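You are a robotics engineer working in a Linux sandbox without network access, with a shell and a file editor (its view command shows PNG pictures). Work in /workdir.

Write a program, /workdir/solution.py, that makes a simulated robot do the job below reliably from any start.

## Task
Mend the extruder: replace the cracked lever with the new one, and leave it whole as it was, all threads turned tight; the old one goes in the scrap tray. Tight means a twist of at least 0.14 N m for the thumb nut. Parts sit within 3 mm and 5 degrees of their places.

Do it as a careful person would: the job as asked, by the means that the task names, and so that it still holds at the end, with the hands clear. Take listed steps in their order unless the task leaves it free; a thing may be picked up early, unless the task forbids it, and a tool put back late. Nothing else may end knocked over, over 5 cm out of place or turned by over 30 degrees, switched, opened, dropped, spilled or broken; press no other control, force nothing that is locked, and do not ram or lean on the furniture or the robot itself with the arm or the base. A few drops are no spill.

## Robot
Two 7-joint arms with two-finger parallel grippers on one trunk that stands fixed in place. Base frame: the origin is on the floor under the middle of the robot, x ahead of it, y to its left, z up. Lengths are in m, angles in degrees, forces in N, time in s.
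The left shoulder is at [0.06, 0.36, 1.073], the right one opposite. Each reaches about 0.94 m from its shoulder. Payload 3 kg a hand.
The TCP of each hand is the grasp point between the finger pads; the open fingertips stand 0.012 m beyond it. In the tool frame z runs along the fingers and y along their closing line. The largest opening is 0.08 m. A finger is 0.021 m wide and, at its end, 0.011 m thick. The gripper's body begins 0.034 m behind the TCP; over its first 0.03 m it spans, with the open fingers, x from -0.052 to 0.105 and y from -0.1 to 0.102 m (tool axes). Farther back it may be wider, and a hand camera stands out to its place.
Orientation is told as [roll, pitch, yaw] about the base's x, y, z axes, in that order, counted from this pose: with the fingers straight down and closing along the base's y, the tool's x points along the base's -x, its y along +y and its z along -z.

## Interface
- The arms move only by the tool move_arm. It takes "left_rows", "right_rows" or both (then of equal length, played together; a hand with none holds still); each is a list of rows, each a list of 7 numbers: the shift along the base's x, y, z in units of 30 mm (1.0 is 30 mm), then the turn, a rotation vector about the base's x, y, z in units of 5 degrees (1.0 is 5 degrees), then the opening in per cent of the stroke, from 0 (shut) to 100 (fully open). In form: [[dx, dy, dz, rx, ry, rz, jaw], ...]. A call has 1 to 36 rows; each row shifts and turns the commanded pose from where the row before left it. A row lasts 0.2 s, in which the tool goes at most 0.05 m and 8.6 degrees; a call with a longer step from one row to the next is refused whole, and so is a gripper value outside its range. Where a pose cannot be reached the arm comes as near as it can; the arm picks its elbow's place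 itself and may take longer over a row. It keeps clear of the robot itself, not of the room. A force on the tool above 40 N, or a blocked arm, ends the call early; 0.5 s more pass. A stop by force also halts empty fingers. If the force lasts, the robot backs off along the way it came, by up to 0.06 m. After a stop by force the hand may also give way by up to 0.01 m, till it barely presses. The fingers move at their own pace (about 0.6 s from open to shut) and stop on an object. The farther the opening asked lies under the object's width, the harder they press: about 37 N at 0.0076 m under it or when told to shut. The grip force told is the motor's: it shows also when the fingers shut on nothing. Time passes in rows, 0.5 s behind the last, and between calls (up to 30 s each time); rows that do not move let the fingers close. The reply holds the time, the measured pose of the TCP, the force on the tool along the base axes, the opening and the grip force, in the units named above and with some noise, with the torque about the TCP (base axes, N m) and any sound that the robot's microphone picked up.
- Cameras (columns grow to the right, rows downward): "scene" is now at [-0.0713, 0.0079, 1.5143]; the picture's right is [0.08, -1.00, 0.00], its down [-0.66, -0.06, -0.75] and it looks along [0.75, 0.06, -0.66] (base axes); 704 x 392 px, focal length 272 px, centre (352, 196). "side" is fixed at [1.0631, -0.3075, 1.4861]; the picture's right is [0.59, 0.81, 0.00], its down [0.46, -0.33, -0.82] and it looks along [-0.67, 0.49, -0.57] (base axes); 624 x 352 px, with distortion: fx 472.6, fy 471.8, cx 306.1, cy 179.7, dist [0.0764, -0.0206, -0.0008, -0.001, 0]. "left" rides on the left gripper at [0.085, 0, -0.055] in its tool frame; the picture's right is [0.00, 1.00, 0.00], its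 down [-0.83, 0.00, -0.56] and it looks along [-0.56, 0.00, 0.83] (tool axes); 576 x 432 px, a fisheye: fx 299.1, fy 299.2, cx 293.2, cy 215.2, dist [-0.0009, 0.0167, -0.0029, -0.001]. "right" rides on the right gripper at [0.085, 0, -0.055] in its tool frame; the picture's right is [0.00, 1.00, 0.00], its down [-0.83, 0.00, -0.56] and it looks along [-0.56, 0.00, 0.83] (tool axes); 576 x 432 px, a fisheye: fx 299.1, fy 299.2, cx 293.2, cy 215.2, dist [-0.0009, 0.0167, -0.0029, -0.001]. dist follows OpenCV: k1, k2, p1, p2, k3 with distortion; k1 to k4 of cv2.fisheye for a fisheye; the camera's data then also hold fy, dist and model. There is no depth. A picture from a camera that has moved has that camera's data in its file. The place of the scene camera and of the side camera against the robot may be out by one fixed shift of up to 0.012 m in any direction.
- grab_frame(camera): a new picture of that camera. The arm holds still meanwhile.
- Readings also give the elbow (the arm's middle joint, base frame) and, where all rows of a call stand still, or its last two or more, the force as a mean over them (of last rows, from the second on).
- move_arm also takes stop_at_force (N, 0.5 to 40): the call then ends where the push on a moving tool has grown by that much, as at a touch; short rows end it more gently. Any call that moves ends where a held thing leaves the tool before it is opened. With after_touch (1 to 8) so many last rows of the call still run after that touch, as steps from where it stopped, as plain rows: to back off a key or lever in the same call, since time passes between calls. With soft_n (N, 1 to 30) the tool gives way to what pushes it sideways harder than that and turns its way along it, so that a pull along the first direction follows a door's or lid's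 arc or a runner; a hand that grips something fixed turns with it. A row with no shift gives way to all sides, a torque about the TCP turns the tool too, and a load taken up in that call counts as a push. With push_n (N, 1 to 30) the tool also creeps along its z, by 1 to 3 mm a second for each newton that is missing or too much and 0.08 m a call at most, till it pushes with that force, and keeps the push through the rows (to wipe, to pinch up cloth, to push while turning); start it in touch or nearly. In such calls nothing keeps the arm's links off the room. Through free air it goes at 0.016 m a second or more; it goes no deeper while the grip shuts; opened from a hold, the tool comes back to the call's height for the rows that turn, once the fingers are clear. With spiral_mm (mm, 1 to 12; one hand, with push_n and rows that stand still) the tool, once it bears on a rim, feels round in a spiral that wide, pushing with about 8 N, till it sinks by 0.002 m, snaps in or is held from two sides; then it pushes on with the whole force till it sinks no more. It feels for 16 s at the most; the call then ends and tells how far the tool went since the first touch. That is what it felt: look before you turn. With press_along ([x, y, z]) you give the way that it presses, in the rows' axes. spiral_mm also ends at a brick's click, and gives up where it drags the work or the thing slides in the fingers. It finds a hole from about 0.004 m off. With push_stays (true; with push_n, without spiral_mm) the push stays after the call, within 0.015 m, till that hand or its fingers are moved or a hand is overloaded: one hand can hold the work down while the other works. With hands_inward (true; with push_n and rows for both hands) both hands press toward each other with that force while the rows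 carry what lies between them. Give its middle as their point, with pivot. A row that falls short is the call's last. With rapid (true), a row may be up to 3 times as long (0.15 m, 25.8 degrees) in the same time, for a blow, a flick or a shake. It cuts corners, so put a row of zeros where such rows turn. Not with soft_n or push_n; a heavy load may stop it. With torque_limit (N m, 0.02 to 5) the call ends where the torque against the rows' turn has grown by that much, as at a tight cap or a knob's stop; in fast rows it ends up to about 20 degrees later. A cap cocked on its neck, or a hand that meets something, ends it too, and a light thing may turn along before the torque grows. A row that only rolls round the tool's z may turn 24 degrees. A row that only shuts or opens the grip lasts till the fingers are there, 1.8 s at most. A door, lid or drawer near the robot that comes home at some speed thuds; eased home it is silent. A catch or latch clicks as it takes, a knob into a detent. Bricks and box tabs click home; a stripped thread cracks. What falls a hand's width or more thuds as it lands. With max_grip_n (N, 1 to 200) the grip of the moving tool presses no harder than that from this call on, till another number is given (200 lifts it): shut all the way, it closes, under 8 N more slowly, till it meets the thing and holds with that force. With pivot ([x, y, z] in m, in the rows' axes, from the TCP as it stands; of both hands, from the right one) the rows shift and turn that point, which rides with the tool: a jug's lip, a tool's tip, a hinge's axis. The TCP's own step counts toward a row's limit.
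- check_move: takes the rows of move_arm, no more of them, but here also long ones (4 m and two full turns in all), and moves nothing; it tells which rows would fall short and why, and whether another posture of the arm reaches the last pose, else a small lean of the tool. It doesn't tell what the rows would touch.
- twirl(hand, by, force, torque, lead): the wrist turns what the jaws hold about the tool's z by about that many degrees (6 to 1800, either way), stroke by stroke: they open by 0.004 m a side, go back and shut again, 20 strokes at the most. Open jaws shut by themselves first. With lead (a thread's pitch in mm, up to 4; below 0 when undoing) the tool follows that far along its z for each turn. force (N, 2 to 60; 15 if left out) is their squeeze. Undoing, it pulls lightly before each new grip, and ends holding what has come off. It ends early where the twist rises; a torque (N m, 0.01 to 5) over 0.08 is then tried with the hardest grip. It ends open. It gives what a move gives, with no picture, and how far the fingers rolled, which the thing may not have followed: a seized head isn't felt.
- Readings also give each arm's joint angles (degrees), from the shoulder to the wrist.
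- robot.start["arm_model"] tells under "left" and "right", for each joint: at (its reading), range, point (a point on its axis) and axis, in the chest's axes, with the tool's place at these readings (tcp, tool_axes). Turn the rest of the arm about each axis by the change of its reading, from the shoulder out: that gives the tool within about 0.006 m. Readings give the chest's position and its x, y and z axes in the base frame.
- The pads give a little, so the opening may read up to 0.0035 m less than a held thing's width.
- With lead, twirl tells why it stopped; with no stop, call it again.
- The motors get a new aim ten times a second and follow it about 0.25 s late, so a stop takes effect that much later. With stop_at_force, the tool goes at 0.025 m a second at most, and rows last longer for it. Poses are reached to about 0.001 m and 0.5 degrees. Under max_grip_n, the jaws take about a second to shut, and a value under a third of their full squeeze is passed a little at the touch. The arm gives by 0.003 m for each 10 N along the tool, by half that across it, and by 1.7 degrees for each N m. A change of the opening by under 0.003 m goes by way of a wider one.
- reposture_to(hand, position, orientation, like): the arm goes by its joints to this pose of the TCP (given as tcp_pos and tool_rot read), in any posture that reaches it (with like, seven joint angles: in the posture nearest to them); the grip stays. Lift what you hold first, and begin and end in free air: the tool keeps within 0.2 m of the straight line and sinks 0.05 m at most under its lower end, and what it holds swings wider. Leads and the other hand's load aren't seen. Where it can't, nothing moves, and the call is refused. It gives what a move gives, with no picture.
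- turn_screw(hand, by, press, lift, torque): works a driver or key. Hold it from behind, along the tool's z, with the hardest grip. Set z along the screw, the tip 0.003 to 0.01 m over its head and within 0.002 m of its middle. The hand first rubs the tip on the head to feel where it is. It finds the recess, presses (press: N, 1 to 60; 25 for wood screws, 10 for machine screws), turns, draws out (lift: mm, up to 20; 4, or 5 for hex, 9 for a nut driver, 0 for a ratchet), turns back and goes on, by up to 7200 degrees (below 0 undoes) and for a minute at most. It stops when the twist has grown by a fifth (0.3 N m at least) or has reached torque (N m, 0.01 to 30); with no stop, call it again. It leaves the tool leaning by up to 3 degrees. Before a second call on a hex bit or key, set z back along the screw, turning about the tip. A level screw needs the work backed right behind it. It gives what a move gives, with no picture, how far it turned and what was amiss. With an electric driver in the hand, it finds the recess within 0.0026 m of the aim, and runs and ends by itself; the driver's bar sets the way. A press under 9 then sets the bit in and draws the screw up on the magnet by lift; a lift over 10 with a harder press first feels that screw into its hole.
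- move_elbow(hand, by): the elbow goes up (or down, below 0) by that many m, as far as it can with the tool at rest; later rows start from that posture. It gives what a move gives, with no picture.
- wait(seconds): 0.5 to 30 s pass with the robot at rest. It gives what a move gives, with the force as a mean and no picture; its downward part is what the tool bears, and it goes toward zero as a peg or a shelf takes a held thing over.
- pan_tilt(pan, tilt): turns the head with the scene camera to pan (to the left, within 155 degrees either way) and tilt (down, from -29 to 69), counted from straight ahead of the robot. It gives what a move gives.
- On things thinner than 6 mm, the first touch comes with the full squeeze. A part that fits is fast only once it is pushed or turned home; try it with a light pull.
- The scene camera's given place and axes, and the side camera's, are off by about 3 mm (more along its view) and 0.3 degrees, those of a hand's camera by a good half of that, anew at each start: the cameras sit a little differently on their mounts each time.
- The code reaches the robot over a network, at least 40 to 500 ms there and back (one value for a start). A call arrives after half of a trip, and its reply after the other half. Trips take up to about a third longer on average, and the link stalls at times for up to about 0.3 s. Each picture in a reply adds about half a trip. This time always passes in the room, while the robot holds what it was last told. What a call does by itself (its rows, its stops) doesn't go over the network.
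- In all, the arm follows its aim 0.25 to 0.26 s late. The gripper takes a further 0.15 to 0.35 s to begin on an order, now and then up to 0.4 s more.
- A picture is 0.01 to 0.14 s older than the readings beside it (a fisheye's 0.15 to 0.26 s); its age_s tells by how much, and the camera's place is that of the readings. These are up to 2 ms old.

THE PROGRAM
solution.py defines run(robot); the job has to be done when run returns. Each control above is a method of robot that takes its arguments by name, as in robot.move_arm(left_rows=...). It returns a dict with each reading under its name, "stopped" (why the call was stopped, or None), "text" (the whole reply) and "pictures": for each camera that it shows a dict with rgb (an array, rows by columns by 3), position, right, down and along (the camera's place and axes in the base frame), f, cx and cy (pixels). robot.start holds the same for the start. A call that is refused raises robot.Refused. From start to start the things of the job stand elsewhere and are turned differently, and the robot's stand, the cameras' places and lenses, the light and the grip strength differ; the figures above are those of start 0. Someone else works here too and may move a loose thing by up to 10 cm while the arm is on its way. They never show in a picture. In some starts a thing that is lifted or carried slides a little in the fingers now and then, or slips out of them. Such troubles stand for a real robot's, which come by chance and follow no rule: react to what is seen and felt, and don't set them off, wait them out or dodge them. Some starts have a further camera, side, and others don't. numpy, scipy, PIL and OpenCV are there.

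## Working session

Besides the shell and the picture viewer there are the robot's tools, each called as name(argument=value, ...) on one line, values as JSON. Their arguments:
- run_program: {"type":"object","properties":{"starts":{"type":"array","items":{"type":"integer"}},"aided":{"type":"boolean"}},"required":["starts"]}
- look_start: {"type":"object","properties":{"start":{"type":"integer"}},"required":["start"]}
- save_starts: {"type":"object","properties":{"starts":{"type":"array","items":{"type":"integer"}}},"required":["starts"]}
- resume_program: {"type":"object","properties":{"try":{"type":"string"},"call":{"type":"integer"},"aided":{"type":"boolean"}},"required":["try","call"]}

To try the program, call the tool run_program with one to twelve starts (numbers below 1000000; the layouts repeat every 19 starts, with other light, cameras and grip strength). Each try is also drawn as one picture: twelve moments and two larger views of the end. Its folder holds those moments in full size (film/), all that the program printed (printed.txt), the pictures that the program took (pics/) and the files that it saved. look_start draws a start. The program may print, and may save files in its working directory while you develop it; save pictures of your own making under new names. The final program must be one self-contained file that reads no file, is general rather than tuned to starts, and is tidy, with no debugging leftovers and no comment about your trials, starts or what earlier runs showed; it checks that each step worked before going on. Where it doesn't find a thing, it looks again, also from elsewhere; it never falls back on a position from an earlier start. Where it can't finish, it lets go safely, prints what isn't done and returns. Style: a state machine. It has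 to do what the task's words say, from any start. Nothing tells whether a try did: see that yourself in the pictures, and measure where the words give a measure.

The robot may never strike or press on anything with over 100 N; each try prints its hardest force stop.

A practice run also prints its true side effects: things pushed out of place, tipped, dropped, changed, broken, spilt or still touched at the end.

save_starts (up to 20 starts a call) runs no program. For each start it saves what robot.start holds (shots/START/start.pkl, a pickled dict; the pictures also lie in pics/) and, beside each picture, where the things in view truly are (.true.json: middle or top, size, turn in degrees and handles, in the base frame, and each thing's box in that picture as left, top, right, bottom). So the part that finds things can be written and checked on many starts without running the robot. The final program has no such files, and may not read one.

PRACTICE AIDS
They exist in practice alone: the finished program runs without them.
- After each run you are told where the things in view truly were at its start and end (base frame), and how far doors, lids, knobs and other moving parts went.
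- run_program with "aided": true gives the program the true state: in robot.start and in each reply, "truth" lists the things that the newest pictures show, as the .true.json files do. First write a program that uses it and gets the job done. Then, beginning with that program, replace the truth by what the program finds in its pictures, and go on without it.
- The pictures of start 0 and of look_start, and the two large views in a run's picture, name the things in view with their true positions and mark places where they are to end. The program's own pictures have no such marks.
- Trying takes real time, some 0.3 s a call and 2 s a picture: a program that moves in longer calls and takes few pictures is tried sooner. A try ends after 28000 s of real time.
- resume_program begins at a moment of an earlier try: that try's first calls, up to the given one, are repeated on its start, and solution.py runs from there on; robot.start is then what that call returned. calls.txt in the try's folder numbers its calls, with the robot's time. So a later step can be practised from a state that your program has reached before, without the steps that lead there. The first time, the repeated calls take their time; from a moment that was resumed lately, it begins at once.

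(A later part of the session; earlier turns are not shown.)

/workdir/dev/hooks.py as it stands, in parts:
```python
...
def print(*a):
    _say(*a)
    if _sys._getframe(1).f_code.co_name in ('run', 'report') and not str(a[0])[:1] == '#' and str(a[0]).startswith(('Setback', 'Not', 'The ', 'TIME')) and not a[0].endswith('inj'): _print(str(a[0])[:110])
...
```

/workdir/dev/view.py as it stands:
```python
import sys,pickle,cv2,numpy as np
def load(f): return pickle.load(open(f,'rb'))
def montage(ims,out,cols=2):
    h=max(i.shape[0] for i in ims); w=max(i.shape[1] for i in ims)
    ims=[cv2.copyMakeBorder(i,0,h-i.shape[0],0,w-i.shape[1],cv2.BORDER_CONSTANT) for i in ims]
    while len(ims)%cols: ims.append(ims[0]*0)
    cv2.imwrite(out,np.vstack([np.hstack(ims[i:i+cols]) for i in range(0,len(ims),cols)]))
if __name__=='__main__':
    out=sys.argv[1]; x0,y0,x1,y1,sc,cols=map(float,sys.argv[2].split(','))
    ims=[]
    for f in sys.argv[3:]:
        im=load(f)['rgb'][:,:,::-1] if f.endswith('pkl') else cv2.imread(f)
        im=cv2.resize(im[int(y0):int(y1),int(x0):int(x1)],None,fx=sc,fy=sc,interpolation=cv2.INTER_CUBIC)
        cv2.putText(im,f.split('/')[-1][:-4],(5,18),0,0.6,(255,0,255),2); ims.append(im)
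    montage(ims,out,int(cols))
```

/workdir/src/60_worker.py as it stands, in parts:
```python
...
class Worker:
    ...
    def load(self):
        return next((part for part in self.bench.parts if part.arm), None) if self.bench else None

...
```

```bash
cd /workdir; cat src/70_job.py
```

```text
# ---------------------------------------------------------------------------
# The job, as a state machine
# ---------------------------------------------------------------------------

class State(enum.Enum):
    FIND_EXTRUDER = "find the extruder"
    SURVEY = "look over the bench"
    UNDO_NUTS = "undo the thumb nuts"
    LIFT_COVER = "lift off the cover"
    SCRAP_OLD_LEVER = "put the cracked lever in the scrap tray"
    FIT_NEW_LEVER = "fit the new lever"
    FIT_COVER = "refit the cover"
    FIT_NUTS = "tighten the thumb nuts"
    INSPECT = "inspect the work"
    RECOVER = "recover"
    WITHDRAW = "withdraw"
    DONE = "done"


MOST_SETBACKS, MOST_STEPS = 12, 60
NUT_LEAN, DIRECT_ENOUGH = 10, 4.5


class Job:
    """Each state does one checked step and names the next state, which may be itself."""

    def __init__(self, robot):
        self.robot, self.worker = robot, Worker(robot)
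        self.bench = self.resumed = self.part = None
        self.setbacks, self.steps = collections.Counter(), collections.Counter()
        self.inspected = False

    def run(self):
        state = State.FIND_EXTRUDER
        while state is not State.DONE:
            self.steps[state] += 1
            try:
                following = getattr(self, state.name.lower())()
            except (Setback, self.robot.Refused) as setback:
                print(f"Setback ({state.value}): {setback}")
                self.setbacks[state] += 1
                self.worker.failures[self.worker.arm, self.part] += 0.5
                following = State.WITHDRAW if state is State.WITHDRAW else State.RECOVER
                if state is not State.RECOVER:
                    self.resumed = state
            if self.setbacks[following] >= MOST_SETBACKS or self.steps[following] >= MOST_STEPS:
                following = State.DONE if following is State.WITHDRAW else State.WITHDRAW
            if following is not state:
                print(following.value.capitalize())
            state = following
        self.report()

    # -- States ---------------------------------------------------------------

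    def find_extruder(self):
        worker = self.worker
        for picture in self.first_pictures():
            place, quality, _ = extruder_in(picture)
            if quality > 0.7:
                self.bench = worker.bench = Bench(place)
                top = raised(place, TRAVEL_HEIGHT) @ FINGERS_DOWN
                worker.use(min(worker.arms, key=lambda arm: arm.posture(top)[1] + worker.failures[arm, None] / 5))
                return State.SURVEY
        raise Setback("the extruder is nowhere to be seen")

    def survey(self):
        self.worker.survey()
        return State.UNDO_NUTS

    def undo_nuts(self):
        nuts = sorted((nut for nut in self.bench.nuts if not self.bench.is_aside(nut)),
                      key=lambda nut: (not nut.arm, bool(nut.seat)))
        if not nuts:
            return State.LIFT_COVER
        self.part = nut = nuts[0]
        if nut.seat:
            self.worker.unscrew(nut)
        else:
            self.set_aside(nut, self.over_studs(NUT_SEATS[:1]), NUT_LEAN)
        return State.UNDO_NUTS

    def lift_cover(self):
        self.part = cover = self.bench.cover
        if self.bench.is_aside(cover):
            return State.SCRAP_OLD_LEVER
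        self.set_aside(cover, [(0, self.bench.seat_place(COVER_SEAT))])
        return State.LIFT_COVER

    def scrap_old_lever(self):
        bench, worker = self.bench, self.worker
        self.part = lever = bench.old_lever
        leans_on_rim = lever.centre[2] > bench.level + 0.014
        if bench.in_tray(lever) and not (leans_on_rim and self.planner(lever).direct(bench.places_in_tray())[1]):
            return State.INSPECT if bench.new_lever.seat else State.FIT_NEW_LEVER
        if self.is_known(bench.tray) and self.is_known(lever):
            place = self.bring_towards(lever, bench.places_in_tray())
            picture = place is not None and worker.hover(lever, place, 0.035)
            planned = bench.tray.place
            if picture and worker.sight(bench.tray, picture) and apart(planned, bench.tray.place) < 4 * MM \
                    and angle_between(planned, bench.tray.place) < 5:
                worker.put(lever, bench.tray.place @ inverse(planned) @ place)
        return State.SCRAP_OLD_LEVER

    def fit_new_lever(self):
        return State.FIT_COVER if self.fit(self.bench.new_lever, LEVER_SEAT) else State.FIT_NEW_LEVER

    def fit_cover(self):
        return State.FIT_NUTS if self.fit(self.bench.cover, COVER_SEAT) else State.FIT_COVER

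    def fit_nuts(self):
        bench, worker = self.bench, self.worker
        nuts = sorted((nut for nut in bench.nuts if not nut.tight),
                      key=lambda nut: (not nut.arm, not nut.lost, not nut.seat))
        if not nuts:
            return State.INSPECT
        self.part = nut = nuts[0]
        if nut.seat:
            worker.tighten(nut)
        elif self.is_known(nut):
            seat = next(seat for seat in NUT_SEATS if not bench.in_seat(seat))
            place = self.bring_towards(nut, self.over_studs([seat]), NUT_LEAN)
            if place is not None and worker.hover(nut, place, 0):
                worker.start_thread(nut, seat)
        return State.FIT_NUTS

    def inspect(self):
        bench, worker = self.bench, self.worker
        self.part = None
        for part in (bench.tray, bench.old_lever):
            if not part.lost:
                picture = worker.view_by_any_arm(bench.tray.centre, (0.03, 0, 0.13))
                part.lost = not (picture and worker.sight(part, picture))
        if not bench.in_tray(bench.old_lever):
            return State.SCRAP_OLD_LEVER
        top = apply(bench.extruder, (0, 0, 0.07))
        pictures = worker.views_round(top, (0.02, 0, 0.06), 2)
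        for part in (bench.cover, *bench.nuts):
            if not (pictures and worker.sits(part, pictures)):
                raise Setback(f"the {part.name} is not seen in its seat")
        self.inspected = True
        return State.WITHDRAW

    def recover(self):
        """Empties the hand, so that the step is taken up with a fresh grip, and gets it into free air."""
        worker = self.worker
        part = worker.load
        if part and not worker.arm.holds(part.width):
            part.lose()
        elif part and worker.arm.is_held_back() and worker.arm.holds(part.width):
            worker.let_go(part, part.place, self.bench.seat_at(part, part.place))
        elif part:
            worker.check_hold(part)
            self.lay_down(part)
        if worker.arm and worker.bench and not worker.load:
            if worker.arm.opening == 0:
                worker.arm.set_fingers(worker.arm.gap + RELEASE)
            worker.rise()
            if worker.arm.is_wound_up():
                worker.arm.park()
        return self.resumed

    def withdraw(self):
        worker = self.worker
        if worker.load and worker.arm.holds(worker.load.width):
            self.lay_down(worker.load)
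        worker.rise()
        if worker.arm:
            worker.arm.park()
        return State.DONE

    # -- Steps that several states share --------------------------------------

    def first_pictures(self):
        """The pictures that there are at the start, then new ones from places in front of the robot."""
        if not self.setbacks[State.FIND_EXTRUDER]:
            yield from (Picture(self.robot.start["pictures"][arm.side], arm) for arm in self.worker.arms)
        self.bench = self.worker.bench = None
        for arm in self.worker.arms:
            self.worker.use(arm)
            for x, y, yaw in ((0.42, -0.25, 0), (0.55, -0.3, 0), (0.45, -0.1, 30), (0.45, -0.1, -40)):
                arm.go(flat(*arm.shoulder + (x, y * arm.sense, 0.14), yaw * arm.sense) @ FINGERS_DOWN)
                yield arm.look()

    def is_known(self, part):
        """True if the part's place is known; else it is looked for."""
        if part.lost:
            self.worker.hunt(part)
            return False
        return True

    def over_studs(self, seats):
        return [(0, self.bench.seat_place(seat) @ flat(0, 0, 0.02, yaw)) for seat in seats for yaw in range(0, 360, 36)]

    def planner(self, part):
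        return Planner(self.bench, part, self.worker.arm_costs(part))

    def carry_out(self, part, move):
        """Takes the part or, if it is in the hand, sets it down as planned."""
        if move is None:
            self.right(part)
        elif not part.arm:
            self.worker.take(part, move)
        elif self.worker.hover(part, move.place, 0.025):
            self.worker.put(part, move.place)

    def lay_down(self, part):
        planner = self.planner(part)
        move = planner.direct(planner.free_places())[1] or planner.as_held()
        if not move:
            raise Setback(f"there is no room for the {part.name}")
        self.worker.lay_down(part, move.place)

    def right(self, part):
        """One step for a part that is the wrong way up or too close to something for the fingers."""
        worker, planner = self.worker, self.planner(part)
        give, take = planner.hand_over(worker.arms) or (None, None)
        if part.arm and not give:
            self.lay_down(part)
        elif part.arm:
            if worker.hover(part, give.place, 0):
                worker.hand_over(part, take)
        elif give:
            worker.use(take.arm)
            worker.take(part, give)
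        else:
            part.mishaps.clear()
            drag = None if part.seat else planner.drag()
            if not drag:
                raise Setback(f"there is no way to move the {part.name}")
            worker.drag(part, *drag)

    def set_aside(self, part, goals, most_lean=50):
        """One step of moving a part to a free place, if possible one from which it can go on to a goal."""
        if self.is_known(part):
            planner = self.planner(part)
            move = planner.stopover(goals, most_lean)[1] if goals else None
            self.carry_out(part, move or planner.direct(planner.free_places())[1] or planner.tipping())

    def bring_towards(self, part, goals, most_lean=50):
        """One step towards a goal. Gives the goal once the part is in the hand and can go right there."""
        planner = self.planner(part)
        cost, move = planner.direct(goals, most_lean=most_lean)
        if part.arm and move:
            return move.place
        if cost > DIRECT_ENOUGH:
            detour, stopover = planner.stopover(goals, most_lean)
            move = stopover if detour < cost else move
        if move:
            self.carry_out(part, move)
        else:
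            self.set_aside(part, None)
        return None

    def fit(self, part, seat):
        """One step of fitting a part. True once it sits."""
        self.part = part
        if not part.seat and self.is_known(part):
            place = self.bring_towards(part, [(0, self.bench.seat_place(seat))])
            if place is not None and self.worker.hover(part, place, part.entry + 0.012):
                self.worker.insert(part, seat)
        return bool(part.seat)

    def report(self):
        bench = self.bench
        undone = [state.value for state, done in (
            (State.SCRAP_OLD_LEVER, bench and bench.in_tray(bench.old_lever)),
            (State.FIT_NEW_LEVER, bench and bench.new_lever.seat),
            (State.FIT_COVER, bench and bench.new_lever.seat and bench.cover.seat),
            (State.FIT_NUTS, bench and all(nut.tight for nut in bench.nuts)),
            (State.INSPECT, self.inspected)) if not done]
        print("Not done: " + "; ".join(undone) if undone else "The extruder is mended.")


def run(robot):
    Job(robot).run()
```

```bash
cd /workdir; cat src/50_bench.py
```

```text
# ---------------------------------------------------------------------------
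# What is known of the bench
# ---------------------------------------------------------------------------

# A handle is a place to grip, in the part's axes and in mm: its middle, the closing line, the width
# along it, how far below the middle the fingertips may go, and how far closing may swing the part round.
Handle = collections.namedtuple("Handle", "point across width depth cost swing", defaults=(0, 0))
X, Y = np.eye(3)[:2]

NUT_HANDLES = [Handle((0, 0, 6), (math.sin(turn), math.cos(turn), 0), 19.5, 4) for turn in np.arange(5) * np.pi / 5]
NUT_HANDLES += [Handle((0, 0, 6), X, 19.5, 4, 2.5)]
COVER_HANDLES = [Handle((0, 14, 11.4), Y, 11.6, 3.4), Handle((0, 14, 11.4), X, 35.6, 3.4, 4)]
COVER_HANDLES += [Handle((along, 0, 3), apply(pose(turn=(tipped, 0, 0)), Y), 55.7, 10, 8 + abs(along) / 25)
                  for along in (0, -22, 22) for tipped in (0, COVER_TIPS)]
LEVER_HANDLES = [Handle((along, 0, 6), across, width, 5, cost, swing)
                 for along, cost, swing in ((72.5, 0, 30), (78, 0.6, 15), (60, 0.3, 45), (50, 0.3, 60), (39, 0.3, 30))
                 for across, width in ((Y, 10.9), (UP, 12))]
LEVER_HANDLES += [Handle((21, -3.1, 6), Y, 17, 5, 2), Handle((0, 0, 6), Y, 14.6, 5, 3), Handle((0, 0, 6), UP, 12, 5, 3)]

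# A nut that is set down on its rim, so rolled, tips upright, or from its top onto its side.
TIPPING_UPRIGHT, TIPPING_OVER = (30, -30, 42, -42), (100, -100, 112, -112)

# How far off a guess may be, in mm and degrees, for a part that lies flat and for one that may lean.
LYING, ASKEW = (4, 4, 0.3, 0.3, 0.3, 5), (5, 5, 5, 10, 10, 8)

# A fit of this quality is believed; one of this quality leaves no room for a better one.
SURE, PLAIN = 0.58, 0.72
SEARCH_RADIUS = 0.28


class Part:
    """A loose thing: it rests somewhere, sits in its seat or is in a hand."""

    def __init__(self, name, shape, area, seats=(), handles=(), rolls=(0,), period=360, key=(0, 0, 0), entry=0):
        self.name, self.shape, self.colour, self.area = name, shape, shape[0].colour, area * MM ** 2
        self.seats, self.handles, self.rolls, self.period = seats, handles, rolls, period
        self.key, self.entry = np.array(key) * MM, entry * MM
        self.middle = middle_of(shape)
        self.rest = self.seat = self.arm = self.held = self.width = None
        self.lost, self.turned, self.tight, self.mishaps = True, 0.0, False, collections.Counter()

    @property
    def place(self):
        return self.arm.tool @ self.held if self.arm else self.rest

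    @property
    def centre(self):
        return apply(self.place, self.middle)

    def yaws(self, roll):
        """Yaws at which the part, so rolled, looks different."""
        period = max(self.period, 180) if roll % 180 else self.period
        return np.linspace(0, period, max(4, period // 10), endpoint=False)

    def roll_at(self, place):
        """The roll into which the part would settle from a place."""
        return max(self.rolls, key=lambda roll: place[2, :3] @ pose(turn=(roll, 0, 0))[2, :3])

    def lies_at(self, place, seat=None):
        self.rest, self.seat, self.arm, self.lost = place, seat, None, False

    def goes_into(self, arm, held, width):
        self.arm, self.held, self.width, self.seat, self.lost, self.tight = arm, held, width, None, False, False

    def lose(self):
        self.rest, self.seat, self.arm, self.lost = self.place, None, None, True


class Bench:
    """The extruder, the loose things and the bare wood between them."""

    def __init__(self, extruder):
        self.nuts = [Part("thumb nut", NUT, 340, NUT_SEATS, NUT_HANDLES, (0, 180, 90, -90), 36, entry=5.5)
                     for _ in STUDS]
        self.cover = Part("cover", COVER, 4900, [COVER_SEAT], COVER_HANDLES, (0, 180 - COVER_TIPS),
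                          key=(0, STUDS[0][1], 0), entry=11.5)
        self.old_lever, self.new_lever = (
            Part(name, shape, 1200, [LEVER_SEAT], LEVER_HANDLES, rolls=(0, 180, -90), entry=13)
            for name, shape in (("cracked lever", OLD_LEVER), ("new lever", NEW_LEVER)))
        self.tray = Part("scrap tray", TRAY, 10000, period=180)
        self.parts = [*self.nuts, self.cover, self.old_lever, self.new_lever, self.tray]
        for part, seat in zip(self.parts, (*NUT_SEATS, COVER_SEAT, LEVER_SEAT)):
            part.seat = seat
        self.put_extruder(extruder)
        self.map = Sheet(extruder[:3, 3], 0.3, 0.004)
        self.seen = np.zeros((self.map.count, self.map.count))
        self.showed = {colour: self.seen.copy() for colour in ("wood", *(part.colour for part in self.parts))}

    def put_extruder(self, place):
        self.extruder, self.level = place, place[2, 3]
        for part in self.parts:
            if part.seat:
                part.lies_at(self.seat_place(part.seat), part.seat)

    def seat_place(self, seat):
        return self.extruder @ flat(*np.array(seat) * MM)

    def in_seat(self, seat):
        return next((part for part in self.parts if part.seat == seat), None)

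    def open_seats(self, part):
        return [seat for seat in part.seats if self.in_seat(seat) in (None, part)]

    def seat_at(self, part, place):
        """The seat in which a part sits if it is at this place, or None. A loose nut may sit high."""
        play, marks = THREAD_LENGTH * (part in self.nuts and not part.tight), [part.key, part.middle]
        for seat in self.open_seats(part):
            off = apply(place, marks) - apply(self.seat_place(seat), marks)
            off[:, 2] -= np.clip(off[:, 2], 0, play)
            if np.linalg.norm(off, axis=1).max() < 2.5 * MM and lean_of(place) < 4:
                return seat
        return None

    def is_aside(self, part):
        """True if a part is known to lie on the bench, off the extruder."""
        return not (part.arm or part.lost) and part.centre[2] < self.level + 0.025

    def scene(self, *without):
        return [(FRAME, self.extruder)] + [(TRAY_WALLS if part is self.tray else part.shape, part.place)
                                           for part in self.parts if not part.lost and part not in without]

    def solid_points(self, *without):
        """Points on the edges of all that a hand could run into."""
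        return np.vstack([apply(place, piece.edges[0]) for shape, place in self.scene(*without) for piece in shape])

    def floor_at(self, point):
        in_tray = not self.tray.lost and (np.abs(apply(inverse(self.tray.place), point)[:2]) < TRAY_HALF).all()
        return self.level + TRAY_FLOOR * in_tray

    def settled(self, part, place):
        """The place tipped into the nearest stable posture, and down on the floor if that is near."""
        centre, up = apply(place, part.middle), place[:3, :3] @ pose(turn=(part.roll_at(place), 0, 0))[2, :3]
        place = about(centre, unit(np.cross(up, UP)) * math.degrees(math.acos(min(up[2], 1)))) @ place
        height = apply(place, corners_of(part.shape))[:, 2].min() - self.floor_at(centre)
        return raised(place, -height * (height < 4.5 * MM))

    def may_lie_at(self, part, place):
        """False for a place that is far off, inside a known thing, or has had the part's colour all along."""
        centre = apply(place, [part.middle])
        if part is not self.tray and part.rest is not None and np.linalg.norm(centre - part.centre) > 0.03:
            share = cv2.blur(self.showed[part.colour] / np.maximum(self.seen, 1), (3, 3))
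            if self.map.read(share, centre[None])[0, 0] > 0.35:
                return False
        depth = min(piece.distance(apply(inverse(at), centre))[0] for shape, at in self.scene(part) for piece in shape)
        return depth > -2.5 * MM and apart(flat(*centre[0]), self.extruder) < SEARCH_RADIUS

    def candidates(self, part, picture):
        """The places at which a picture may show a part lying flat, the likeliest first."""
        scene, fits = self.scene(part), []
        sheet = Sheet((*picture.camera[:2, 3], self.level + 1.5 * part.middle[2]), 0.4, 0.002)
        for patch, roll in itertools.product(patches(picture, part.colour, sheet, part.area, scene, 3)[:5], part.rolls):
            floor = self.level if part is self.tray else self.floor_at(patch)
            for guess in likely_places(picture, part.colour, part.shape, lying(part.shape, roll), patch, floor,
                                       part.yaws(roll), scene, 2):
                fits.append(fit([picture], part.shape, guess, scene, (5, 5, 0.3, 0, 0, 8), reaches=(5, 3, 2)))
        return [entry.place for entry in best_first(fits, 0.25) if self.may_lie_at(part, entry.place)]

    def suspects(self, part, pictures, floor):
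        """The places at which pictures from several sides of a point may show a part, however it lies."""
        scene = self.scene(part)
        guesses = [place for picture in pictures for place in self.candidates(part, picture)[:3]]
        guesses += [self.seat_place(seat) for seat in self.open_seats(part)]
        fits = [fit(pictures, part.shape, guess, scene, LYING) for guess in guesses]
        if not best_first(fits, PLAIN):
            guesses += [part.rest] * (part.rest is not None)
            middles = lumps(pictures, part.colour, floor, part.area * 0.02, scene)[:3]
            for middle, roll in itertools.product(middles, part.rolls):
                guesses += likely_poses(pictures, part.colour, part.shape, middle, roll, part.yaws(roll))
            fits += [fit(pictures, part.shape, guess, scene, ASKEW) for guess in guesses]
        return [entry.place for entry in best_first(fits, 0.4) if self.may_lie_at(part, entry.place)]

    def note_colours(self, picture):
        """Maps the colours that a picture shows between the known things."""
        rows, columns = np.indices(self.seen.shape)
        steep = unit(picture.camera[:3, 3] - self.map.point(columns, rows))[..., 2] > 0.5
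        shown = steep * (1 - self.map.hidden(picture, self.scene()))
        self.seen += shown * self.map.throw(picture, np.ones_like(picture.valid))
        for colour, layer in self.showed.items():
            layer += shown * self.map.throw(picture, picture.share[colour])

    def rule_out(self, point):
        cv2.circle(self.showed["wood"], np.round(self.map.cells(point)).astype(int).tolist(), 6, 0, -1)

    def clearance(self, part):
        """A map of the distance to all that is not bare wood, this part aside."""
        taken = self.showed["wood"] < 0.7 * np.maximum(self.seen, 0.5)
        taken = cv2.blur(taken.astype(np.float32), (3, 3)) > 0.45
        taken[[0, -1]] = taken[:, [0, -1]] = True
        for shape, place in self.scene(part):
            outline = cv2.convexHull(self.map.cells(apply(place, corners_of(shape))).round().astype(np.int32))
            taken |= cv2.fillConvexPoly(np.zeros_like(self.seen), outline, 1) > 0
        return cv2.distanceTransform((~taken).astype(np.uint8), cv2.DIST_L2, 5) * self.map.cell

    def free_places(self, part, arms, postures=None):
        """Places on bare wood where these arms may set a part down, upright or in these postures, with costs."""
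        clearance = self.clearance(part)
        spots = self.map.point(*np.indices(clearance.shape)[:, ::4, ::4].reshape(2, -1))
        away = np.linalg.norm((spots - self.extruder[:3, 3])[:, :2], axis=1)
        stretch = np.min([np.linalg.norm((spots - arm.shoulder)[:, :2], axis=1) for arm in arms], 0)
        places = []
        for yaw, posture in itertools.product(range(0, 360, 30), postures or [lying(part.shape, 0)]):
            posture = flat(0, 0, 0, yaw) @ posture
            outline = apply(posture, np.vstack([piece.edges[0][::9] for piece in part.shape]))
            room = self.map.read(clearance, spots[:, None] + np.vstack([outline, outline / 2])).min(1)
            costs = 10 * away + 4 * ramp(-room, -0.045, -0.012) + 5 * ramp(stretch, 0.7, 0.86) + lean_of(posture) / 10
            places += [(costs[index], flat(*spots[index, :2], self.level) @ posture)
                       for index in np.nonzero((room > 0.012) & (away > 0.08))[0]]
        places.sort(key=lambda entry: entry[0])
        return places[:400] + places[400::5]

    def places_in_tray(self):
        """Places for the cracked lever on the tray's floor, with their costs."""
        lever = self.old_lever
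        posture = lying(lever.shape[1:2], lever.roll_at(lever.place))
        posture[:3, 3] += 3.7 * MM * posture[:3, 0]
        offsets = [(0, 0), *itertools.product((-12, 12), (7, -7)), *itertools.product((-24, 24), (10, -10))]
        return [(abs(turn) / 15, self.tray.place @ flat(0, aside * MM, TRAY_FLOOR, turn + half_turn) @ posture)
                for half_turn in (0, 180) for turn, aside in offsets]

    def in_tray(self, part):
        if part.arm or part.lost or self.tray.lost:
            return False
        corners = apply(inverse(self.tray.place) @ part.place, corners_of(part.shape))
        return bool((np.abs(corners[:, :2]) < TRAY_HALF).all())


# ---------------------------------------------------------------------------
# Choosing an arm, a grip and a place
# ---------------------------------------------------------------------------

HOVER, TRAVEL_HEIGHT = 0.028, 0.125
FINGERTIP = np.array([(x, y, 12) for x in (-10.5, 10.5) for y in (-1, 1)]) * MM

RELEASE = 6 * MM
MEETING_HEIGHT, DRAG = 0.1, 0.03
CARRY_HEIGHT, CARRY_MARGIN, CARRY_STEP = 0.03, 0.01, 0.018

# A load may tilt in the fingers. Its far end is carried higher by this share of its distance from them.
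SAG = 0.28

# The hand may pitch about its closing line. Closing may also roll a lever a little.
PITCHES, SKEWS = (0, 8, -8, 15, -15, 22, -22, 30, -30, 38), (0, 10, -10)

# After so many grips have failed, a loose part is dragged before it is tried again.
MOST_MISHAPS = 3

# The fingertips go at least this far beyond a handle's middle.
LEAST_DEPTH = 1 * MM

# `tool` is the tool's pose in the part's axes as it closes, `held` the part's in the tool's once it has.
Grip = collections.namedtuple("Grip", "cost tool held width opening handle", defaults=(None, None))
Move = collections.namedtuple("Move", "arm grip place")


def grips_of(part, up, askew):
    """The ways to take a part in whose axes this way is up."""
    grips, up = [], unit(np.array(up))
    for (number, handle), side in itertools.product(enumerate(part.handles), (1, -1)):
        across, point = side * np.array(handle.across), np.array(handle.point) * MM
        if abs(across @ up) > 0.72 or any(0 < piece.entry(point, up[None])[0] < np.inf for piece in part.shape):
            continue
        along, face = unit(across * (across @ up) - up), unit(UP - across * across[2]) * np.sign(up[2])
        floors = [(up, ((point - corners_of(part.shape)) @ up).max() - 0.5 * MM),
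                  (face, handle.depth * MM) if face @ up > 0.75 else (-along, 1.5 * handle.depth * MM)]
        square = np.eye(4)
        square[:3] = np.c_[np.cross(across, along), across, along, point]
        askews = itertools.product(SKEWS, range(-handle.swing, handle.swing + 1, 15))
        for (skew, swing), pitch in itertools.product(askews if askew and handle.swing else [(0, 0)], PITCHES):
            swung, pitched = about(point, skew * square[:3, 0] + swing * up) @ square, pose(turn=(0, pitch, 0))
            slant = math.radians(abs(swing))
            opening = (handle.width + 21 * math.sin(slant)) / math.cos(slant) + 11 + abs(skew) / 3
            tips = apply(pitched, FINGERTIP * (1, opening / 2 + 13.5, 1))
            ahead = min(((tips @ swung[:3, :3].T @ normal).min() + depth) / -(normal @ swung[:3, 2])
                        for normal, depth in floors)
            tool = flat(0, 0, max(ahead, LEAST_DEPTH - tips[:, 2].max())) @ pitched
            camera_at_tail = part.handles is LEVER_HANDLES and square[0, 0] > 0
            cost = handle.cost + 10 * abs(across @ up) + 0.5 * camera_at_tail
            cost += 0.8 * (abs(pitch) / 15) ** 1.2 + abs(skew) / 2 + abs(swing) / 10
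            grips.append(Grip(cost, swung @ tool, inverse(square @ tool), handle.width * MM, opening * MM, number))
    return grips


def hand_shape(*gaps):
    return HAND_BODY + finger_shape(*[round(gap / MM) for gap in gaps])


def can_share(first, second):
    """True if two hands can have these grips on one part at once, each leaning no more than it can."""
    offset = first.held @ second.tool
    pairs = itertools.product(*[hand_shape(grip.width, grip.width + 2 * RELEASE) for grip in (first, second)])
    return -0.55 < offset[2, 2] < 0.3 and all(own.room_to(other, offset) > 6 * MM for own, other in pairs)


class Planner:
    """Plans the moves of one part on the bench as it is now."""

    def __init__(self, bench, part, arms):
        """`arms` tells what it costs to use each arm."""
        self.bench, self.part, self.arms = bench, part, arms
        self.solid, self.clearance = bench.solid_points(part), bench.clearance(part)

    def is_clear(self, shape, place, margin, lowest):
        """True if a shape can come straight down to a place."""
        if apply(place, corners_of(shape))[:, 2].min() < self.bench.level + lowest:
            return False
        points, down = apply(inverse(place), self.solid), -place[None, 2, :3]
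        return all(piece.entry(points, down, margin).min() == np.inf for piece in shape)

    def hand_is_clear(self, tool, width, opening, lowest=-3 * MM):
        return (self.is_clear(HAND_BODY, tool, 4 * MM, 6 * MM)
                and self.is_clear(finger_shape(round(width / MM), round(opening / MM)), tool, 0.5 * MM, lowest))

    def can_take(self, place, grip):
        swung = place @ grip.tool @ grip.held
        if not self.hand_is_clear(place @ grip.tool, grip.width, grip.opening, -0.7 * MM):
            return False
        if np.allclose(swung, place):
            return True
        own = apply(inverse(grip.tool), corners_of(self.part.shape))
        return (self.is_clear(self.part.shape, swung, 3 * MM, -np.inf)
                and all(finger.distance(own).min() > 1.5 * MM for finger in finger_shape(round(grip.opening / MM))))

    def strain(self, arm, tools):
        """The strain at tool poses or at the hovering poses above them, whichever is worse."""
        return np.maximum(arm.strain(tools), arm.strain(raised(tools, HOVER)))

    def crowding(self, points):
        """0 over open wood, up to 1 over other things or beside the bench."""
        return ramp(-self.bench.map.read(self.clearance, points[None])[0], -0.06, 0)

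    def free_places(self, postures=None):
        return self.bench.free_places(self.part, [self.part.arm] if self.part.arm else self.arms, postures)

    def holds(self, start):
        """The arms and grips that could take the part at the start, with their costs; None is where it is now."""
        part = self.part
        if start is None and part.arm:
            return [(0, part.arm, Grip(0, None, part.held, part.width))]
        if start is None and not part.seat and sum(part.mishaps.values()) >= MOST_MISHAPS:
            return []
        askew = start is None
        start = part.place if start is None else start
        grips, holds = grips_of(part, tuple(start[2, :3].round(2)), askew), []
        for arm, cost in self.arms.items() if grips else ():
            strains = self.strain(arm, start @ np.array([grip.tool for grip in grips]))
            holds += [(cost + grip.cost + strain + 2 * part.mishaps[grip.handle], arm, grip)
                      for grip, strain in zip(grips, strains) if strain < np.inf]
        return sorted(holds, key=lambda hold: hold[0])

    def moves(self, goals, start=None, most_lean=50):
        """The moves to any of the goals with their costs, the cheapest first."""
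        places, extras = np.array([place for _, place in goals]), np.array([cost for cost, _ in goals])
        taken_at, waiting, order = self.part.place if start is None else start, [], itertools.count()
        for cost, arm, grip in self.holds(start) + [(np.inf, None, None)] if goals else ():
            while waiting and waiting[0][0] <= cost + extras.min():
                total, _, move = heapq.heappop(waiting)
                if self.hand_is_clear(move.place @ inverse(move.grip.held), move.grip.width, move.grip.width + RELEASE):
                    yield total, move
            if arm and (grip.tool is None or self.can_take(taken_at, grip)):
                tools = places @ inverse(grip.held)
                totals = cost + extras + self.strain(arm, tools)
                for index in np.nonzero((totals < np.inf) & (-tools[:, 2, 2] > math.cos(math.radians(most_lean))))[0]:
                    heapq.heappush(waiting, (totals[index], next(order), Move(arm, grip, places[index])))

    def direct(self, goals, start=None, most_lean=50):
        return next(self.moves(goals, start, most_lean), (np.inf, None))

    def stopover(self, goals, most_lean=50, postures=None):
        """The best move to a free place from which the part can go on to a goal, with the cost of both."""
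        best, tried = (np.inf, None), set()
        for total, move in self.moves(self.free_places(postures)):
            if total >= best[0] or len(tried) >= (40 if best[1] else 200):
                break
            if move.place.tobytes() not in tried:
                tried.add(move.place.tobytes())
                total += self.direct(goals, move.place, most_lean)[0]
                best = min(best, (total, move), key=lambda entry: entry[0])
        return best

    def tipping(self):
        """The next move towards setting a nut down on its rim, so that it tips and lies better than it does."""
        shape, roll = self.part.shape, self.part.roll_at(self.part.place)
        if self.part not in self.bench.nuts or roll == 0:
            return None
        goals = self.free_places([lying(shape, each) for each in (TIPPING_OVER if roll == 180 else TIPPING_UPRIGHT)])
        return self.direct(goals)[1] or self.stopover(goals[::7], postures=[lying(shape, roll)])[1]

    def as_held(self):
        """The best move that brings the load or the fingertips down on bare wood with the hand upright."""
        part = self.part
        posture = standing(part.shape, FINGERS_DOWN @ part.held)
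        sunk = -apply(posture @ inverse(part.held), FINGERTIP)[:, 2].min()
        return self.direct(self.free_places([raised(posture, max(sunk, 0))]))[1]

    def hand_over(self, arms):
        """The moves of two arms by which one passes the part to the other, which can set it down upright."""
        part = self.part
        seconds = [grip for grip in sorted(grips_of(part, tuple(UP), False), key=lambda grip: grip.cost)
                   if abs(grip.tool[2, 1]) < 0.1 and apply(grip.tool, corners_of(HAND_BODY))[:, 2].min() > 6 * MM]
        spots = [place[:2, 3] for _, place in [*self.bench.free_places(part, arms)[::40], (0, self.bench.extruder)]]
        for _, giver, first in self.holds(None):
            if first.tool is None or self.can_take(part.place, first):
                taker = next(arm for arm in arms if arm is not giver)
                for second in filter(functools.partial(can_share, first), seconds):
                    place = self.meeting_place(spots, giver, inverse(first.held), taker, second.tool)
                    if place is not None:
                        return Move(giver, first, place), Move(taker, second, place)
        return None

    def meeting_place(self, spots, giver, first, taker, second):
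        """The part's place over one of the spots at which two hands, so set in its axes, meet most easily."""
        across, up = unit(first[:3, 2] - second[:3, 2]), -unit(first[:3, 2] + second[:3, 2])
        level = inverse(np.r_[np.c_[across, np.cross(up, across), up, first[:3, 3]], [[0, 0, 0, 1]]])
        hanging = min(apply(level @ frame, corners_of(shape))[:, 2].min()
                      for frame, shape in ((first, HAND_BODY), (second, HAND_BODY), (np.eye(4), self.part.shape)))
        places = np.array([flat(x, y, self.bench.level + MEETING_HEIGHT - hanging, yaw - 90 * giver.sense) @ level
                           for x, y in spots for yaw in (0, -20, 20)])
        strains = giver.strain(places @ first) + taker.strain(places @ second)
        return places[np.argmin(strains + self.crowding(places[:, :3, 3]))] if strains.min() < 1.5 else None

    def drag(self):
        """An arm, a pose with the shut fingertips on the part, and the shift that draws it nearer and into the open."""
        part, options = self.part, []
        back = inverse(part.place)
        outline = apply(part.place, np.vstack([piece.edges[0][::5] for piece in part.shape]))
        for way, aside in itertools.product(np.c_[disc(0, 0, 1, 12), np.zeros(12)], (0, 0.004, 0.008, 0.016)):
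            above = part.centre + aside * way + UP
            drop = min(piece.entry(apply(back, above), -back[None, :3, 2], 4 * MM)[0] for piece in part.shape)
            crowding = self.crowding(np.vstack([outline + way * DRAG, outline + 2 * way * DRAG])).mean()
            way_cost = 100 * aside + 6 * crowding + way[0] / 2
            for yaw, pitch in itertools.product(range(0, 360, 30), (0, 25, 40)) if drop < np.inf else ():
                tip = flat(*above - drop * UP, yaw) @ FINGERS_DOWN @ pose(turn=(0, pitch, 0))
                tool = tip @ flat(0.0105 * (pitch > 0), 0, -0.012)
                options += [(way_cost + cost / 4 + arm.strain(tool) + pitch / 25, arm, tool, DRAG * way)
                            for arm, cost in self.arms.items()]
        for cost, arm, tool, shift in sorted(options, key=lambda option: option[0]):
            poses = raised(tool, -4 * MM), flat(*shift) @ tool
            if cost < np.inf and all(self.hand_is_clear(stage, 0, 0) for stage in poses):
                return arm, tool, shift
        return None

    def lowest_pose(self, tool):
        """The pose above or below this one at which the hand and its load just clear all things."""
        part, rooms = self.part, []
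        sag = SAG * np.abs(apply(part.held, corners_of(part.shape))[:, 0]).max()
        for shape, place, spare in ((hand_shape(part.width), tool, 0), (part.shape, tool @ part.held, sag)):
            back = inverse(place)
            below = apply(back, self.solid[::2] - UP)
            rooms += [piece.entry(below, back[None, :3, 2], CARRY_MARGIN).min() - 1 - spare for piece in shape]
            rooms.append(apply(place, corners_of(shape))[:, 2].min() - self.bench.level - CARRY_HEIGHT)
        return raised(tool, -min(rooms))

    def carrying_path(self, target):
        """The way to a tool pose that keeps the load low and turns it where it would come to least harm."""
        arm, centre = self.part.arm, apply(self.part.held, self.part.middle)
        start, end = apply(arm.tool, centre), apply(target, centre)
        spots = np.linspace(start, end, math.ceil(np.linalg.norm((end - start)[:2]) / CARRY_STEP) + 1)
        turns, top = arm.path_to(target, np.inf), max(arm.tool[2, 3], target[2, 3])

        @functools.lru_cache(maxsize=None)
        def lowest(spot, turn):
            tool = flat(*spots[spot] - apply(turns[turn], centre)) @ turns[turn]
            return self.lowest_pose(arm.within_reach(raised(tool, top - tool[2, 3])))

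        def turning_at(halt):
            steps = [(spot, 0) for spot in range(halt)] + [(halt, turn) for turn in range(len(turns))]
            steps += [(spot, len(turns) - 1) for spot in range(halt + 1, len(spots))]
            return np.array([lowest(*step) for step in steps])

        def risk(tools):
            centres = (tools @ flat(*centre))[:, :3, 3]
            falls = (centres[:, 2] - self.bench.level) * (1 + self.crowding(centres))
            return (falls + np.isinf(arm.strain(tools))).sum()

        halts = {round(share * (len(spots) - 1)) for share in np.linspace(0, 1, 5)}
        tools = min(map(turning_at, halts), key=risk)
        heights = ndimage.maximum_filter1d(np.r_[arm.tool[2, 3], tools[:, 2, 3], target[2, 3]], 3)[1:-1]
        tools[:, 2, 3] = np.minimum(np.maximum.accumulate(heights), np.maximum.accumulate(heights[::-1])[::-1])
        path = [arm.tool]
        for tool in [*tools, target]:
            rise = tool[2, 3] - path[-1][2, 3]
            count = math.ceil(abs(rise) / CARRY_STEP)
            level = path[-1] if rise > 0 else raised(tool, -rise)
            path += [raised(level, rise * step / count) for step in range(1, count)] + [tool]
        return path
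```

```bash
cd /workdir; ls runs/032_start50; grep "^#1[89][0-9]\|^#20[0-5]" runs/032_start50/trace.txt | cut -c1-330
```

```text
calls.txt
film
film.png
log.pkl
pics
printed.txt
solution.py
state_0018.bin
state_0027.bin
state_0071.bin
state_0080.bin
state_0125.bin
state_0134.bin
state_0143.bin
state_0152.bin
state_0162.bin
state_0165.bin
state_0174.bin
state_0178.bin
state_0179.bin
state_0189.bin
state_0192.bin
state_0198.bin
state_0203.bin
state_0208.bin
state_0213.bin
state_0218.bin
state_0223.bin
state_0228.bin
state_0233.bin
state_0238.bin
state_0243.bin
state_0248.bin
state_0253.bin
state_0255.bin
state_0257.bin
state_0259.bin
state_0261.bin
state_0263.bin
state_0265.bin
state_0267.bin
state_0269.bin
state_0271.bin
state_0273.bin
state_0275.bin
trace.txt
#180 347.3 R go<travel<take n1 d[4.93 4.48 2.5 ] r0 | [ 649.1   85.8 1025. ] [-0.1, 11.6, 54.7] F[0.1, -0.5, 0.4] T0.01 g22.0/0 j3 30 j7 -10
#181 351.5 R go<travel<take n6 d[ 18.37  14.45 -81.21] r-0 | [667.5  98.7 945.3] [0.2, 11.0, 54.2] F[-0.4, 0.1, -0.5] T-0.01 g22.0/0 j3 26 j7 -12
#183  R look<take<carry_out
#184 354.6 R go<take<carry_out n1 d[-0.33  1.9  -1.76] r0 | [666.9 101.3 944.2] [-0.3, 10.9, 54.1] F[-0.1, 0.3, 0.0] T0.0 g22.0/0 j3 26 j7 -12
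#185 356.7 R go<take<carry_out n6 d[  0.17  -0.7  -28.36] r0 | [667.7 100.3 915.5] [0.1, 11.4, 54.2] F[-0.7, -0.1, 0.5] T-0.01 g22.0/0 j3 26 j7 -10
#186 357.9 R shift<align<take n2 d[-0.63  0.3   0.  ] r0 | [666.4 100.4 915.4] [0.0, 11.4, 54.2] F[0.8, 0.1, 0.2] T-0.03 g22.0/0 j3 27 j7 -10
#187 359.1 R shift<align<take n2 d[0.67 0.2  0.  ] r0 | [667.4 100.4 916.1] [0.0, 11.4, 54.2] F[-0.8, 1.1, -0.4] T-0.01 g22.0/0 j3 26 j7 -11
#188 360.4 R shift<set_fingers<take n1 d[0. 0. 0.] r0 | [667.4 100.5 916.2] [0.0, 11.4, 54.2] F[0.09, -0.06, -0.17] T-0.01 g9.9/39 j3 26 j7 -11
#189 362.1 R shift<take<carry_out n4 d[ 0.  0. 20.] r0 | [666.9  99.7 935.9] [0.0, 11.4, 54.2] F[-0.2, -0.4, -0.3] T0.02 g9.9/39 j3 25 j7 -12
#190 365.3 R carry<hover<fit n36 d[-133.23 -169.66   65.93] r171 | [657.8 106.2 946. ] [0.1, 10.3, 72.8] F[-0.2, 0.0, 0.4] T-0.02 g9.9/39 j3 30 j7 -33 !right hand out of reach, approached as far as the arm can: row 4 (row 4: joint 4 at its end (1 is at the shoulder); short by 0.003 m and 4.0 degrees)
#191 367.9 R carry<hover<fit n34 d[-124.13 -176.16   46.16] r152 | [656.6 106.1 946.1] [0.1, 10.7, 74.0] F[-0.2, 0.2, 1.2] T-0.01 g9.9/39 j3 37 j7 -34 !right hand out of reach, approached as far as the arm can: row 2 (row 2: joint 4 at its end (1 is at the shoulder); short by 0.004 m and 7.0 degrees)
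#192 370.5 R carry<hover<fit n34 d[-122.93 -176.06   46.06] r151 | [656.8 107.2 946.3] [0.4, 10.5, 75.9] F[0.5, 0.2, 0.2] T-0.02 g9.9/39 j3 43 j7 -35 !right hand out of reach, approached as far as the arm can: row 2 (row 2: joint 4 at its end (1 is at the shoulder); short by 0.004 m and 6.0 degrees)
#193 372.5 R shift<is_held_back<recover n6 d[0. 0. 8.] r0 | [657.9 107.1 954.6] [0.4, 10.4, 75.9] F[-0.5, -0.7, -0.4] T0.01 g9.9/39 j3 43 j7 -35
#195  R look<check_hold<recover
#196 381.9 R go<rise<travel n2 d[-7.47 -5.83 70.5 ] r0 | [ 649.9  102.5 1025.3] [0.4, 10.6, 75.9] F[0.2, -0.2, -0.5] T-0.02 g9.7/39 j3 43 j7 -34
#197 382.9 R go<travel<lay_down n9 d[-247.33 -207.07   16.05] r44 | [ 645.1   97.8 1025.5] [0.4, 10.5, 76.8] F[-0.1, 0.5, -0.1] T-0.03 g9.7/39 j3 49 j7 -37 !right hand out of reach, approached as far as the arm can: row 1 (row 1: joint 4 at its end (1 is at the shoulder); short by 0.029 m and 4.0 degrees)
#198 383.9 R go<travel<lay_down n8 d[-242.53 -202.37   15.85] r44 | [ 645.    97.  1026.7] [0.5, 10.8, 76.9] F[0.1, 0.0, 0.0] T-0.04 g9.7/39 j3 54 j7 -37 !right hand out of reach, approached as far as the arm can: row 1 (row 1: joint 4 at its end (1 is at the shoulder); short by 0.039 m and 5.0 degrees)
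#199 385.9 R shift<is_held_back<recover n6 d[0. 0. 8.] r0 | [ 644.1   97.7 1034.2] [0.5, 10.8, 76.9] F[0.7, 1.0, 0.3] T-0.03 g9.7/39 j3 54 j7 -36
#201  R look<check_hold<recover
#202 389.1 R go<travel<lay_down n8 d[-241.63 -202.3     7.57] r43 | [ 642.5   95.7 1034.1] [0.5, 10.9, 77.4] F[-0.3, 0.7, 0.1] T0.0 g9.7/39 j3 58 j7 -37 !right hand out of reach, approached as far as the arm can: row 1 (row 1: joint 4 at its end (1 is at the shoulder); short by 0.038 m and 5.0 degrees)
#203 390.1 R go<travel<lay_down n8 d[-239.93 -200.5     7.27] r43 | [ 642.5   95.9 1034.5] [0.5, 10.8, 77.4] F[0.0, 0.3, -1.0] T-0.01 g9.7/39 j3 58 j7 -37 !right hand out of reach, approached as far as the arm can: row 1 (row 1: joint 4 at its end (1 is at the shoulder); short by 0.038 m and 5.0 degrees)
#204 392.1 R shift<is_held_back<recover n6 d[0. 0. 8.] r0 | [ 640.8   95.2 1041.4] [0.5, 10.8, 77.4] F[0.1, 0.3, -0.6] T-0.01 g9.7/39 j3 58 j7 -37
```

```bash
cd /workdir; cat dev/lib.py; cat dev/build.sh; cat dev/resume.sh; cat dev/slide.py; ls dev; python3 - <<'E'
import pickle
L=pickle.load(open('runs/032_start50/log.pkl','rb'))
print(type(L), len(L))
E
```

```text
import glob,pickle,sys,os
sys.path.insert(0,'/workdir/dev')
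for f in sorted(glob.glob('/workdir/src/*.py')):
    exec(compile(open(f).read(),f,'exec'))
from view import load,montage
np.set_printoptions(precision=3,suppress=True,linewidth=170)
class FakeArm:
    def __init__(s): s.mount=np.eye(4); s.woods=[]
CAM_IN_TOOL=np.eye(4); CAM_IN_TOOL[:3]=np.c_[[0,1,0],[-0.8268,0,-0.5625],[-0.5625,0,0.8268],[0.085,0,-0.055]]
CAM_IN_TOOL[:3,:3]=Rotation.from_matrix(CAM_IN_TOOL[:3,:3]).as_matrix()
def pic(f,arm):
    d=load(f); T=np.eye(4); T[:3,:3]=d['R']; T[:3,3]=d['tcp']; arm.tool=T; arm.gap=d.get('gap',0.08)
    p=Picture(d,arm); p.name=os.path.basename(f)[:-4]; return p
def draw(p,items,scene,reach=3,sc=3,crop=True):
    im=cv2.resize(p.rgb[:,:,::-1].astype(np.uint8),None,fx=sc,fy=sc,interpolation=cv2.INTER_CUBIC); allp=[]
    def px(r): return (p.pixels(r)+0.5)*sc-0.5
    for shape,place in items:
        for piece,h,pts,rays,ac in visible_edges(p,shape,place,scene):
            for q in px(rays): cv2.circle(im,tuple(np.round(q*4).astype(int)),4,(255,0,0),-1,cv2.LINE_AA,2); allp.append(q)
        ed=measure_edges(p,shape,place,scene,reach); pts,pl=ed[:2]; v=inverse(p.camera)@place
        r=unit(apply(v,pts)); m=misses(v,ed)
        for q,e in zip(px(r-(m*PIXEL)[:,None]*pl),m): cv2.circle(im,tuple(np.round(q*4).astype(int)),4,(255,0,255) if abs(e)<1 else (0,0,255),-1,cv2.LINE_AA,2)
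    if crop and allp:
        a=np.maximum(np.min(allp,0)-15*sc,0).astype(int); b=(np.max(allp,0)+15*sc).astype(int); im=im[a[1]:b[1],a[0]:b[0]].copy()
    cv2.putText(im,getattr(p,'name',''),(5,18),0,0.6,(255,0,255),2)
    return im
def rect(p,place,z,x0,x1,y0,y1,res=0.125):
    u,v=np.meshgrid(np.arange(x0,x1,res),np.arange(y1,y0,-res))
    return p.sample(p.rgb,apply(inverse(p.camera)@place,np.stack([u,v,u*0+z],-1)*MM))
def gridded(im,x0,x1,y0,y1,res=0.125,step=5,tag=''):
    im=np.ascontiguousarray(np.clip(im,0,255).astype(np.uint8)[:,:,::-1])
    for x in range(int(math.ceil(x0/step))*step,int(x1),step):
        for y in range(int(math.ceil(y0/step))*step,int(y1),step):
            cv2.drawMarker(im,(int(round((x-x0)/res)),int(round((y1-y)/res))),(255,0,255),cv2.MARKER_CROSS,5 if x%10 or y%10 else 9,1)
            if x==int(math.ceil(x0/step))*step and y%10==0: cv2.putText(im,str(y),(0,int((y1-y)/res)-3),0,0.45,(255,255,0),1)
        if x%10==0: cv2.putText(im,str(x),(int((x-x0)/res)-8,12),0,0.45,(255,255,0),1)
    cv2.putText(im,tag,(30,32),0,0.6,(255,0,255),2)
    return im
def run8():
    arm=FakeArm(); arm.mount=pose(np.array([0.68,1.58,-0.36])*MM,[0.07,-0.063,0.065]); E=flat(0.6664,0.0834,0.9,-135)@flat(0.00022,-0.00034,0.0002,-0.1)
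    return arm,E,lambda *ns:[pic(glob.glob(f'runs/008_start0/g_{n:02d}*.pkl')[0],arm) for n in ns]

def stats(P,items,scene):
    S=collections.defaultdict(list)
    for p in P:
        for k,(s,pl) in enumerate(items):
            for j,piece in enumerate(s):
                ed=measure_edges(p,[piece],pl,scene,3); a=ed.points; v=inverse(p.camera)@pl; m=misses(v,ed)
                for q,e,d in zip(a,m,np.linalg.norm(apply(v,a),axis=1)):
                    h=[i for i,(x,y,r) in enumerate(piece.holes) if abs(np.hypot(q[0]-x,q[1]-y)-r)<1e-5]
                    S[(k,j,'hole%d'%h[0] if h else 'top' if q[2]>piece.z1-1e-6 else 'bot' if q[2]<piece.z0+1e-6 else 'vert')].append((e,e*PIXEL*d*1000))
    for k in sorted(S): print('  ',k,len(S[k]),'px %.2f +- %.2f  mm %.2f'%(np.median(S[k],0)[0],np.std(S[k],0)[0],np.median(S[k],0)[1]))
def six(T): return np.r_[T[:3,3]*1000,Rotation.from_matrix(T[:3,:3]).as_rotvec(degrees=True)].round(2)

import re
class Log:
    """log.pkl of a run: .entries[n] = (name, kwargs, reply); .pic(n) Picture with calibrated mount; .truth(n)"""
    def __init__(s, folder):
        folder=sorted(glob.glob(f'/workdir/runs/{folder}*'))[0]; s.folder=folder
        s.entries=[]; f=open(folder+'/log.pkl','rb')
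        try:
            while True: s.entries.append(pickle.load(f))
        except Exception: pass
        s.mount={}; s.E=None; s.woods={}
        for l in open(folder+('/trace.txt' if os.path.exists(folder+'/trace.txt') else '/printed.txt')):
            m=re.match(r'\s+calibrated (\w+) q \S+ mount \[(.*?)\] extruder \[(.*?)\]',l)
            if m:
                a,b=(np.array(m.group(k).split(),float) for k in (2,3)); s.mount[m.group(1)]=pose(a[:3]*MM,a[3:]); s.E=pose(b[:3]*MM,b[3:])
        s.frames=[n for n,e in enumerate(s.entries) if e[0]=='grab_frame' and isinstance(e[2],dict)]
    def reply(s,n):
        while not (isinstance(s.entries[n][2],dict) and 'left_tcp_pos' in s.entries[n][2]): n-=1
        return s.entries[n][2]
    def pic(s,n):
        side=s.entries[n][1]['camera']; d=dict(s.entries[n][2]['pictures'][side]); d['rgb']=cv2.imdecode(d['rgb'],1)
        a=Arm.__new__(Arm); a.side=side; a.reply=s.reply(n); a.mount=s.mount.get(side,np.eye(4)); a.woods=s.woods.setdefault(side,[])
        p=Picture(d,a); p.name=f'{os.path.basename(s.folder)} #{n}'; return p
    def truth(s,n): return s.entries[n][2].get('truth') or []

import zlib,io
def load_state(run,n):
    """(job dict, state) saved at or before call n"""
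    fs=sorted(glob.glob(f'/workdir/runs/{run}*/state_*.bin')); f=[f for f in fs if int(f[-8:-4])<=n][-1]
    class U(pickle.Unpickler):
        def persistent_load(s,name): return None if name=='robot' else eval(name)
    return U(io.BytesIO(zlib.decompress(open(f,'rb').read()))).load()

_load_state=load_state
def load_state(run,n,L=None):
    d,s=_load_state(run,n); b=d['bench']
    for part in b.parts:
        part.mishaps=collections.Counter()
        if part in b.nuts: part.rolls=(0,180,90,-90)
    if not hasattr(b,'showed'):
        L=L or Log(run); first=_load_state(run,int(sorted(glob.glob(f'/workdir/runs/{run}*/state_*.bin'))[1][-8:-4]))[0]['bench']
        first.seen=first.seen*0; first.showed={c:first.seen.copy() for c in ('wood','grey','green','yellow','orange','red')}
        for k in L.frames[5:8]: first.note_colours(L.pic(k))
        b.seen,b.showed=first.seen,first.showed
    return d,s
#!/bin/bash
cd /workdir; cat src/*.py > solution.py
[ "$1" = dev ] && cat dev/hooks.py >> solution.py
[ -n "$2" ] && cat $2 dev/states.py >> solution.py
python3 -c "import ast;ast.parse(open('solution.py').read())" && wc -l solution.py
#!/bin/bash
# usage: resume.sh FOLDER CALL [extra hook]
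cd /workdir; f=$(ls runs/$1*/state_$(printf %04d $2).bin)
{ cat src/*.py dev/hooks.py; [ -n "$3" ] && cat $3; echo "_CALL=$2"; echo "_SAVED='$(base64 -w0 $f)'"; cat dev/states.py; } > solution.py
python3 -c "import ast;ast.parse(open('solution.py').read())" && wc -lc solution.py

# ===== practice-only: grips askew now and then without the program knowing, as if the part had slid =====
import random as _random
_job_init = Job.__init__
def _init(self, robot):
    global _JOB; _JOB = self; _job_init(self, robot); _random.seed(str(robot.start['left_tcp_pos']) + str(robot.start['pictures']['left']['rgb'].sum()))
Job.__init__ = _init
_take, _seen = Worker.take, collections.Counter()
def _askew(self, part, move):
    _seen[part] += 1
    g = move.grip
    if _seen[part] <= 2 and _random.random() < 0.7:
        lever = part.handles is LEVER_HANDLES
        far = np.sign(apply(g.held, part.middle)[0]) if lever else _random.choice((1, -1))
        angle = far * _random.uniform(10, 22); up = _random.uniform(0, 3) + 10.5 * math.sin(math.radians(abs(angle)))
        tool = g.tool @ flat(0, 0, -up * MM) @ pose(turn=(0, angle, 0))
        move = move._replace(grip=g._replace(tool=tool))
        _print(f'SLIDE #{self.arm.robot.n} {part.name} {angle:.0f} deg {up:.1f} mm'); _say(f'SLIDE {part.name} {angle:.0f} {up:.1f}')
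    return _take(self, part, move)
Worker.take = _askew
base.py
base2.py
build.sh
chroma.py
col.py
crop.py
e1.py
e2.py
e3.py
e4.py
e5.py
e6.py
e7.py
e8.py
e9.py
ed.py
geo.py
gym_nut.py
hooks.py
lay.py
lib.py
resume.sh
slide.py
slip.py
states.py
t1.py
t10.py
t11.py
t12.py
t13.py
t14.py
t15.py
t16.py
t17.py
t18.py
t19.py
t2.py
t20.py
t21.py
t22.py
t23.py
t24.py
t25.py
t26.py
t27.py
t28.py
t29.py
t3.py
t30.py
t31.py
t32.py
t33.py
t4.py
t5.py
t6.py
t7.py
t8.py
t9.py
tr.sh
twists.py
view.py
<class 'tuple'> 3
```

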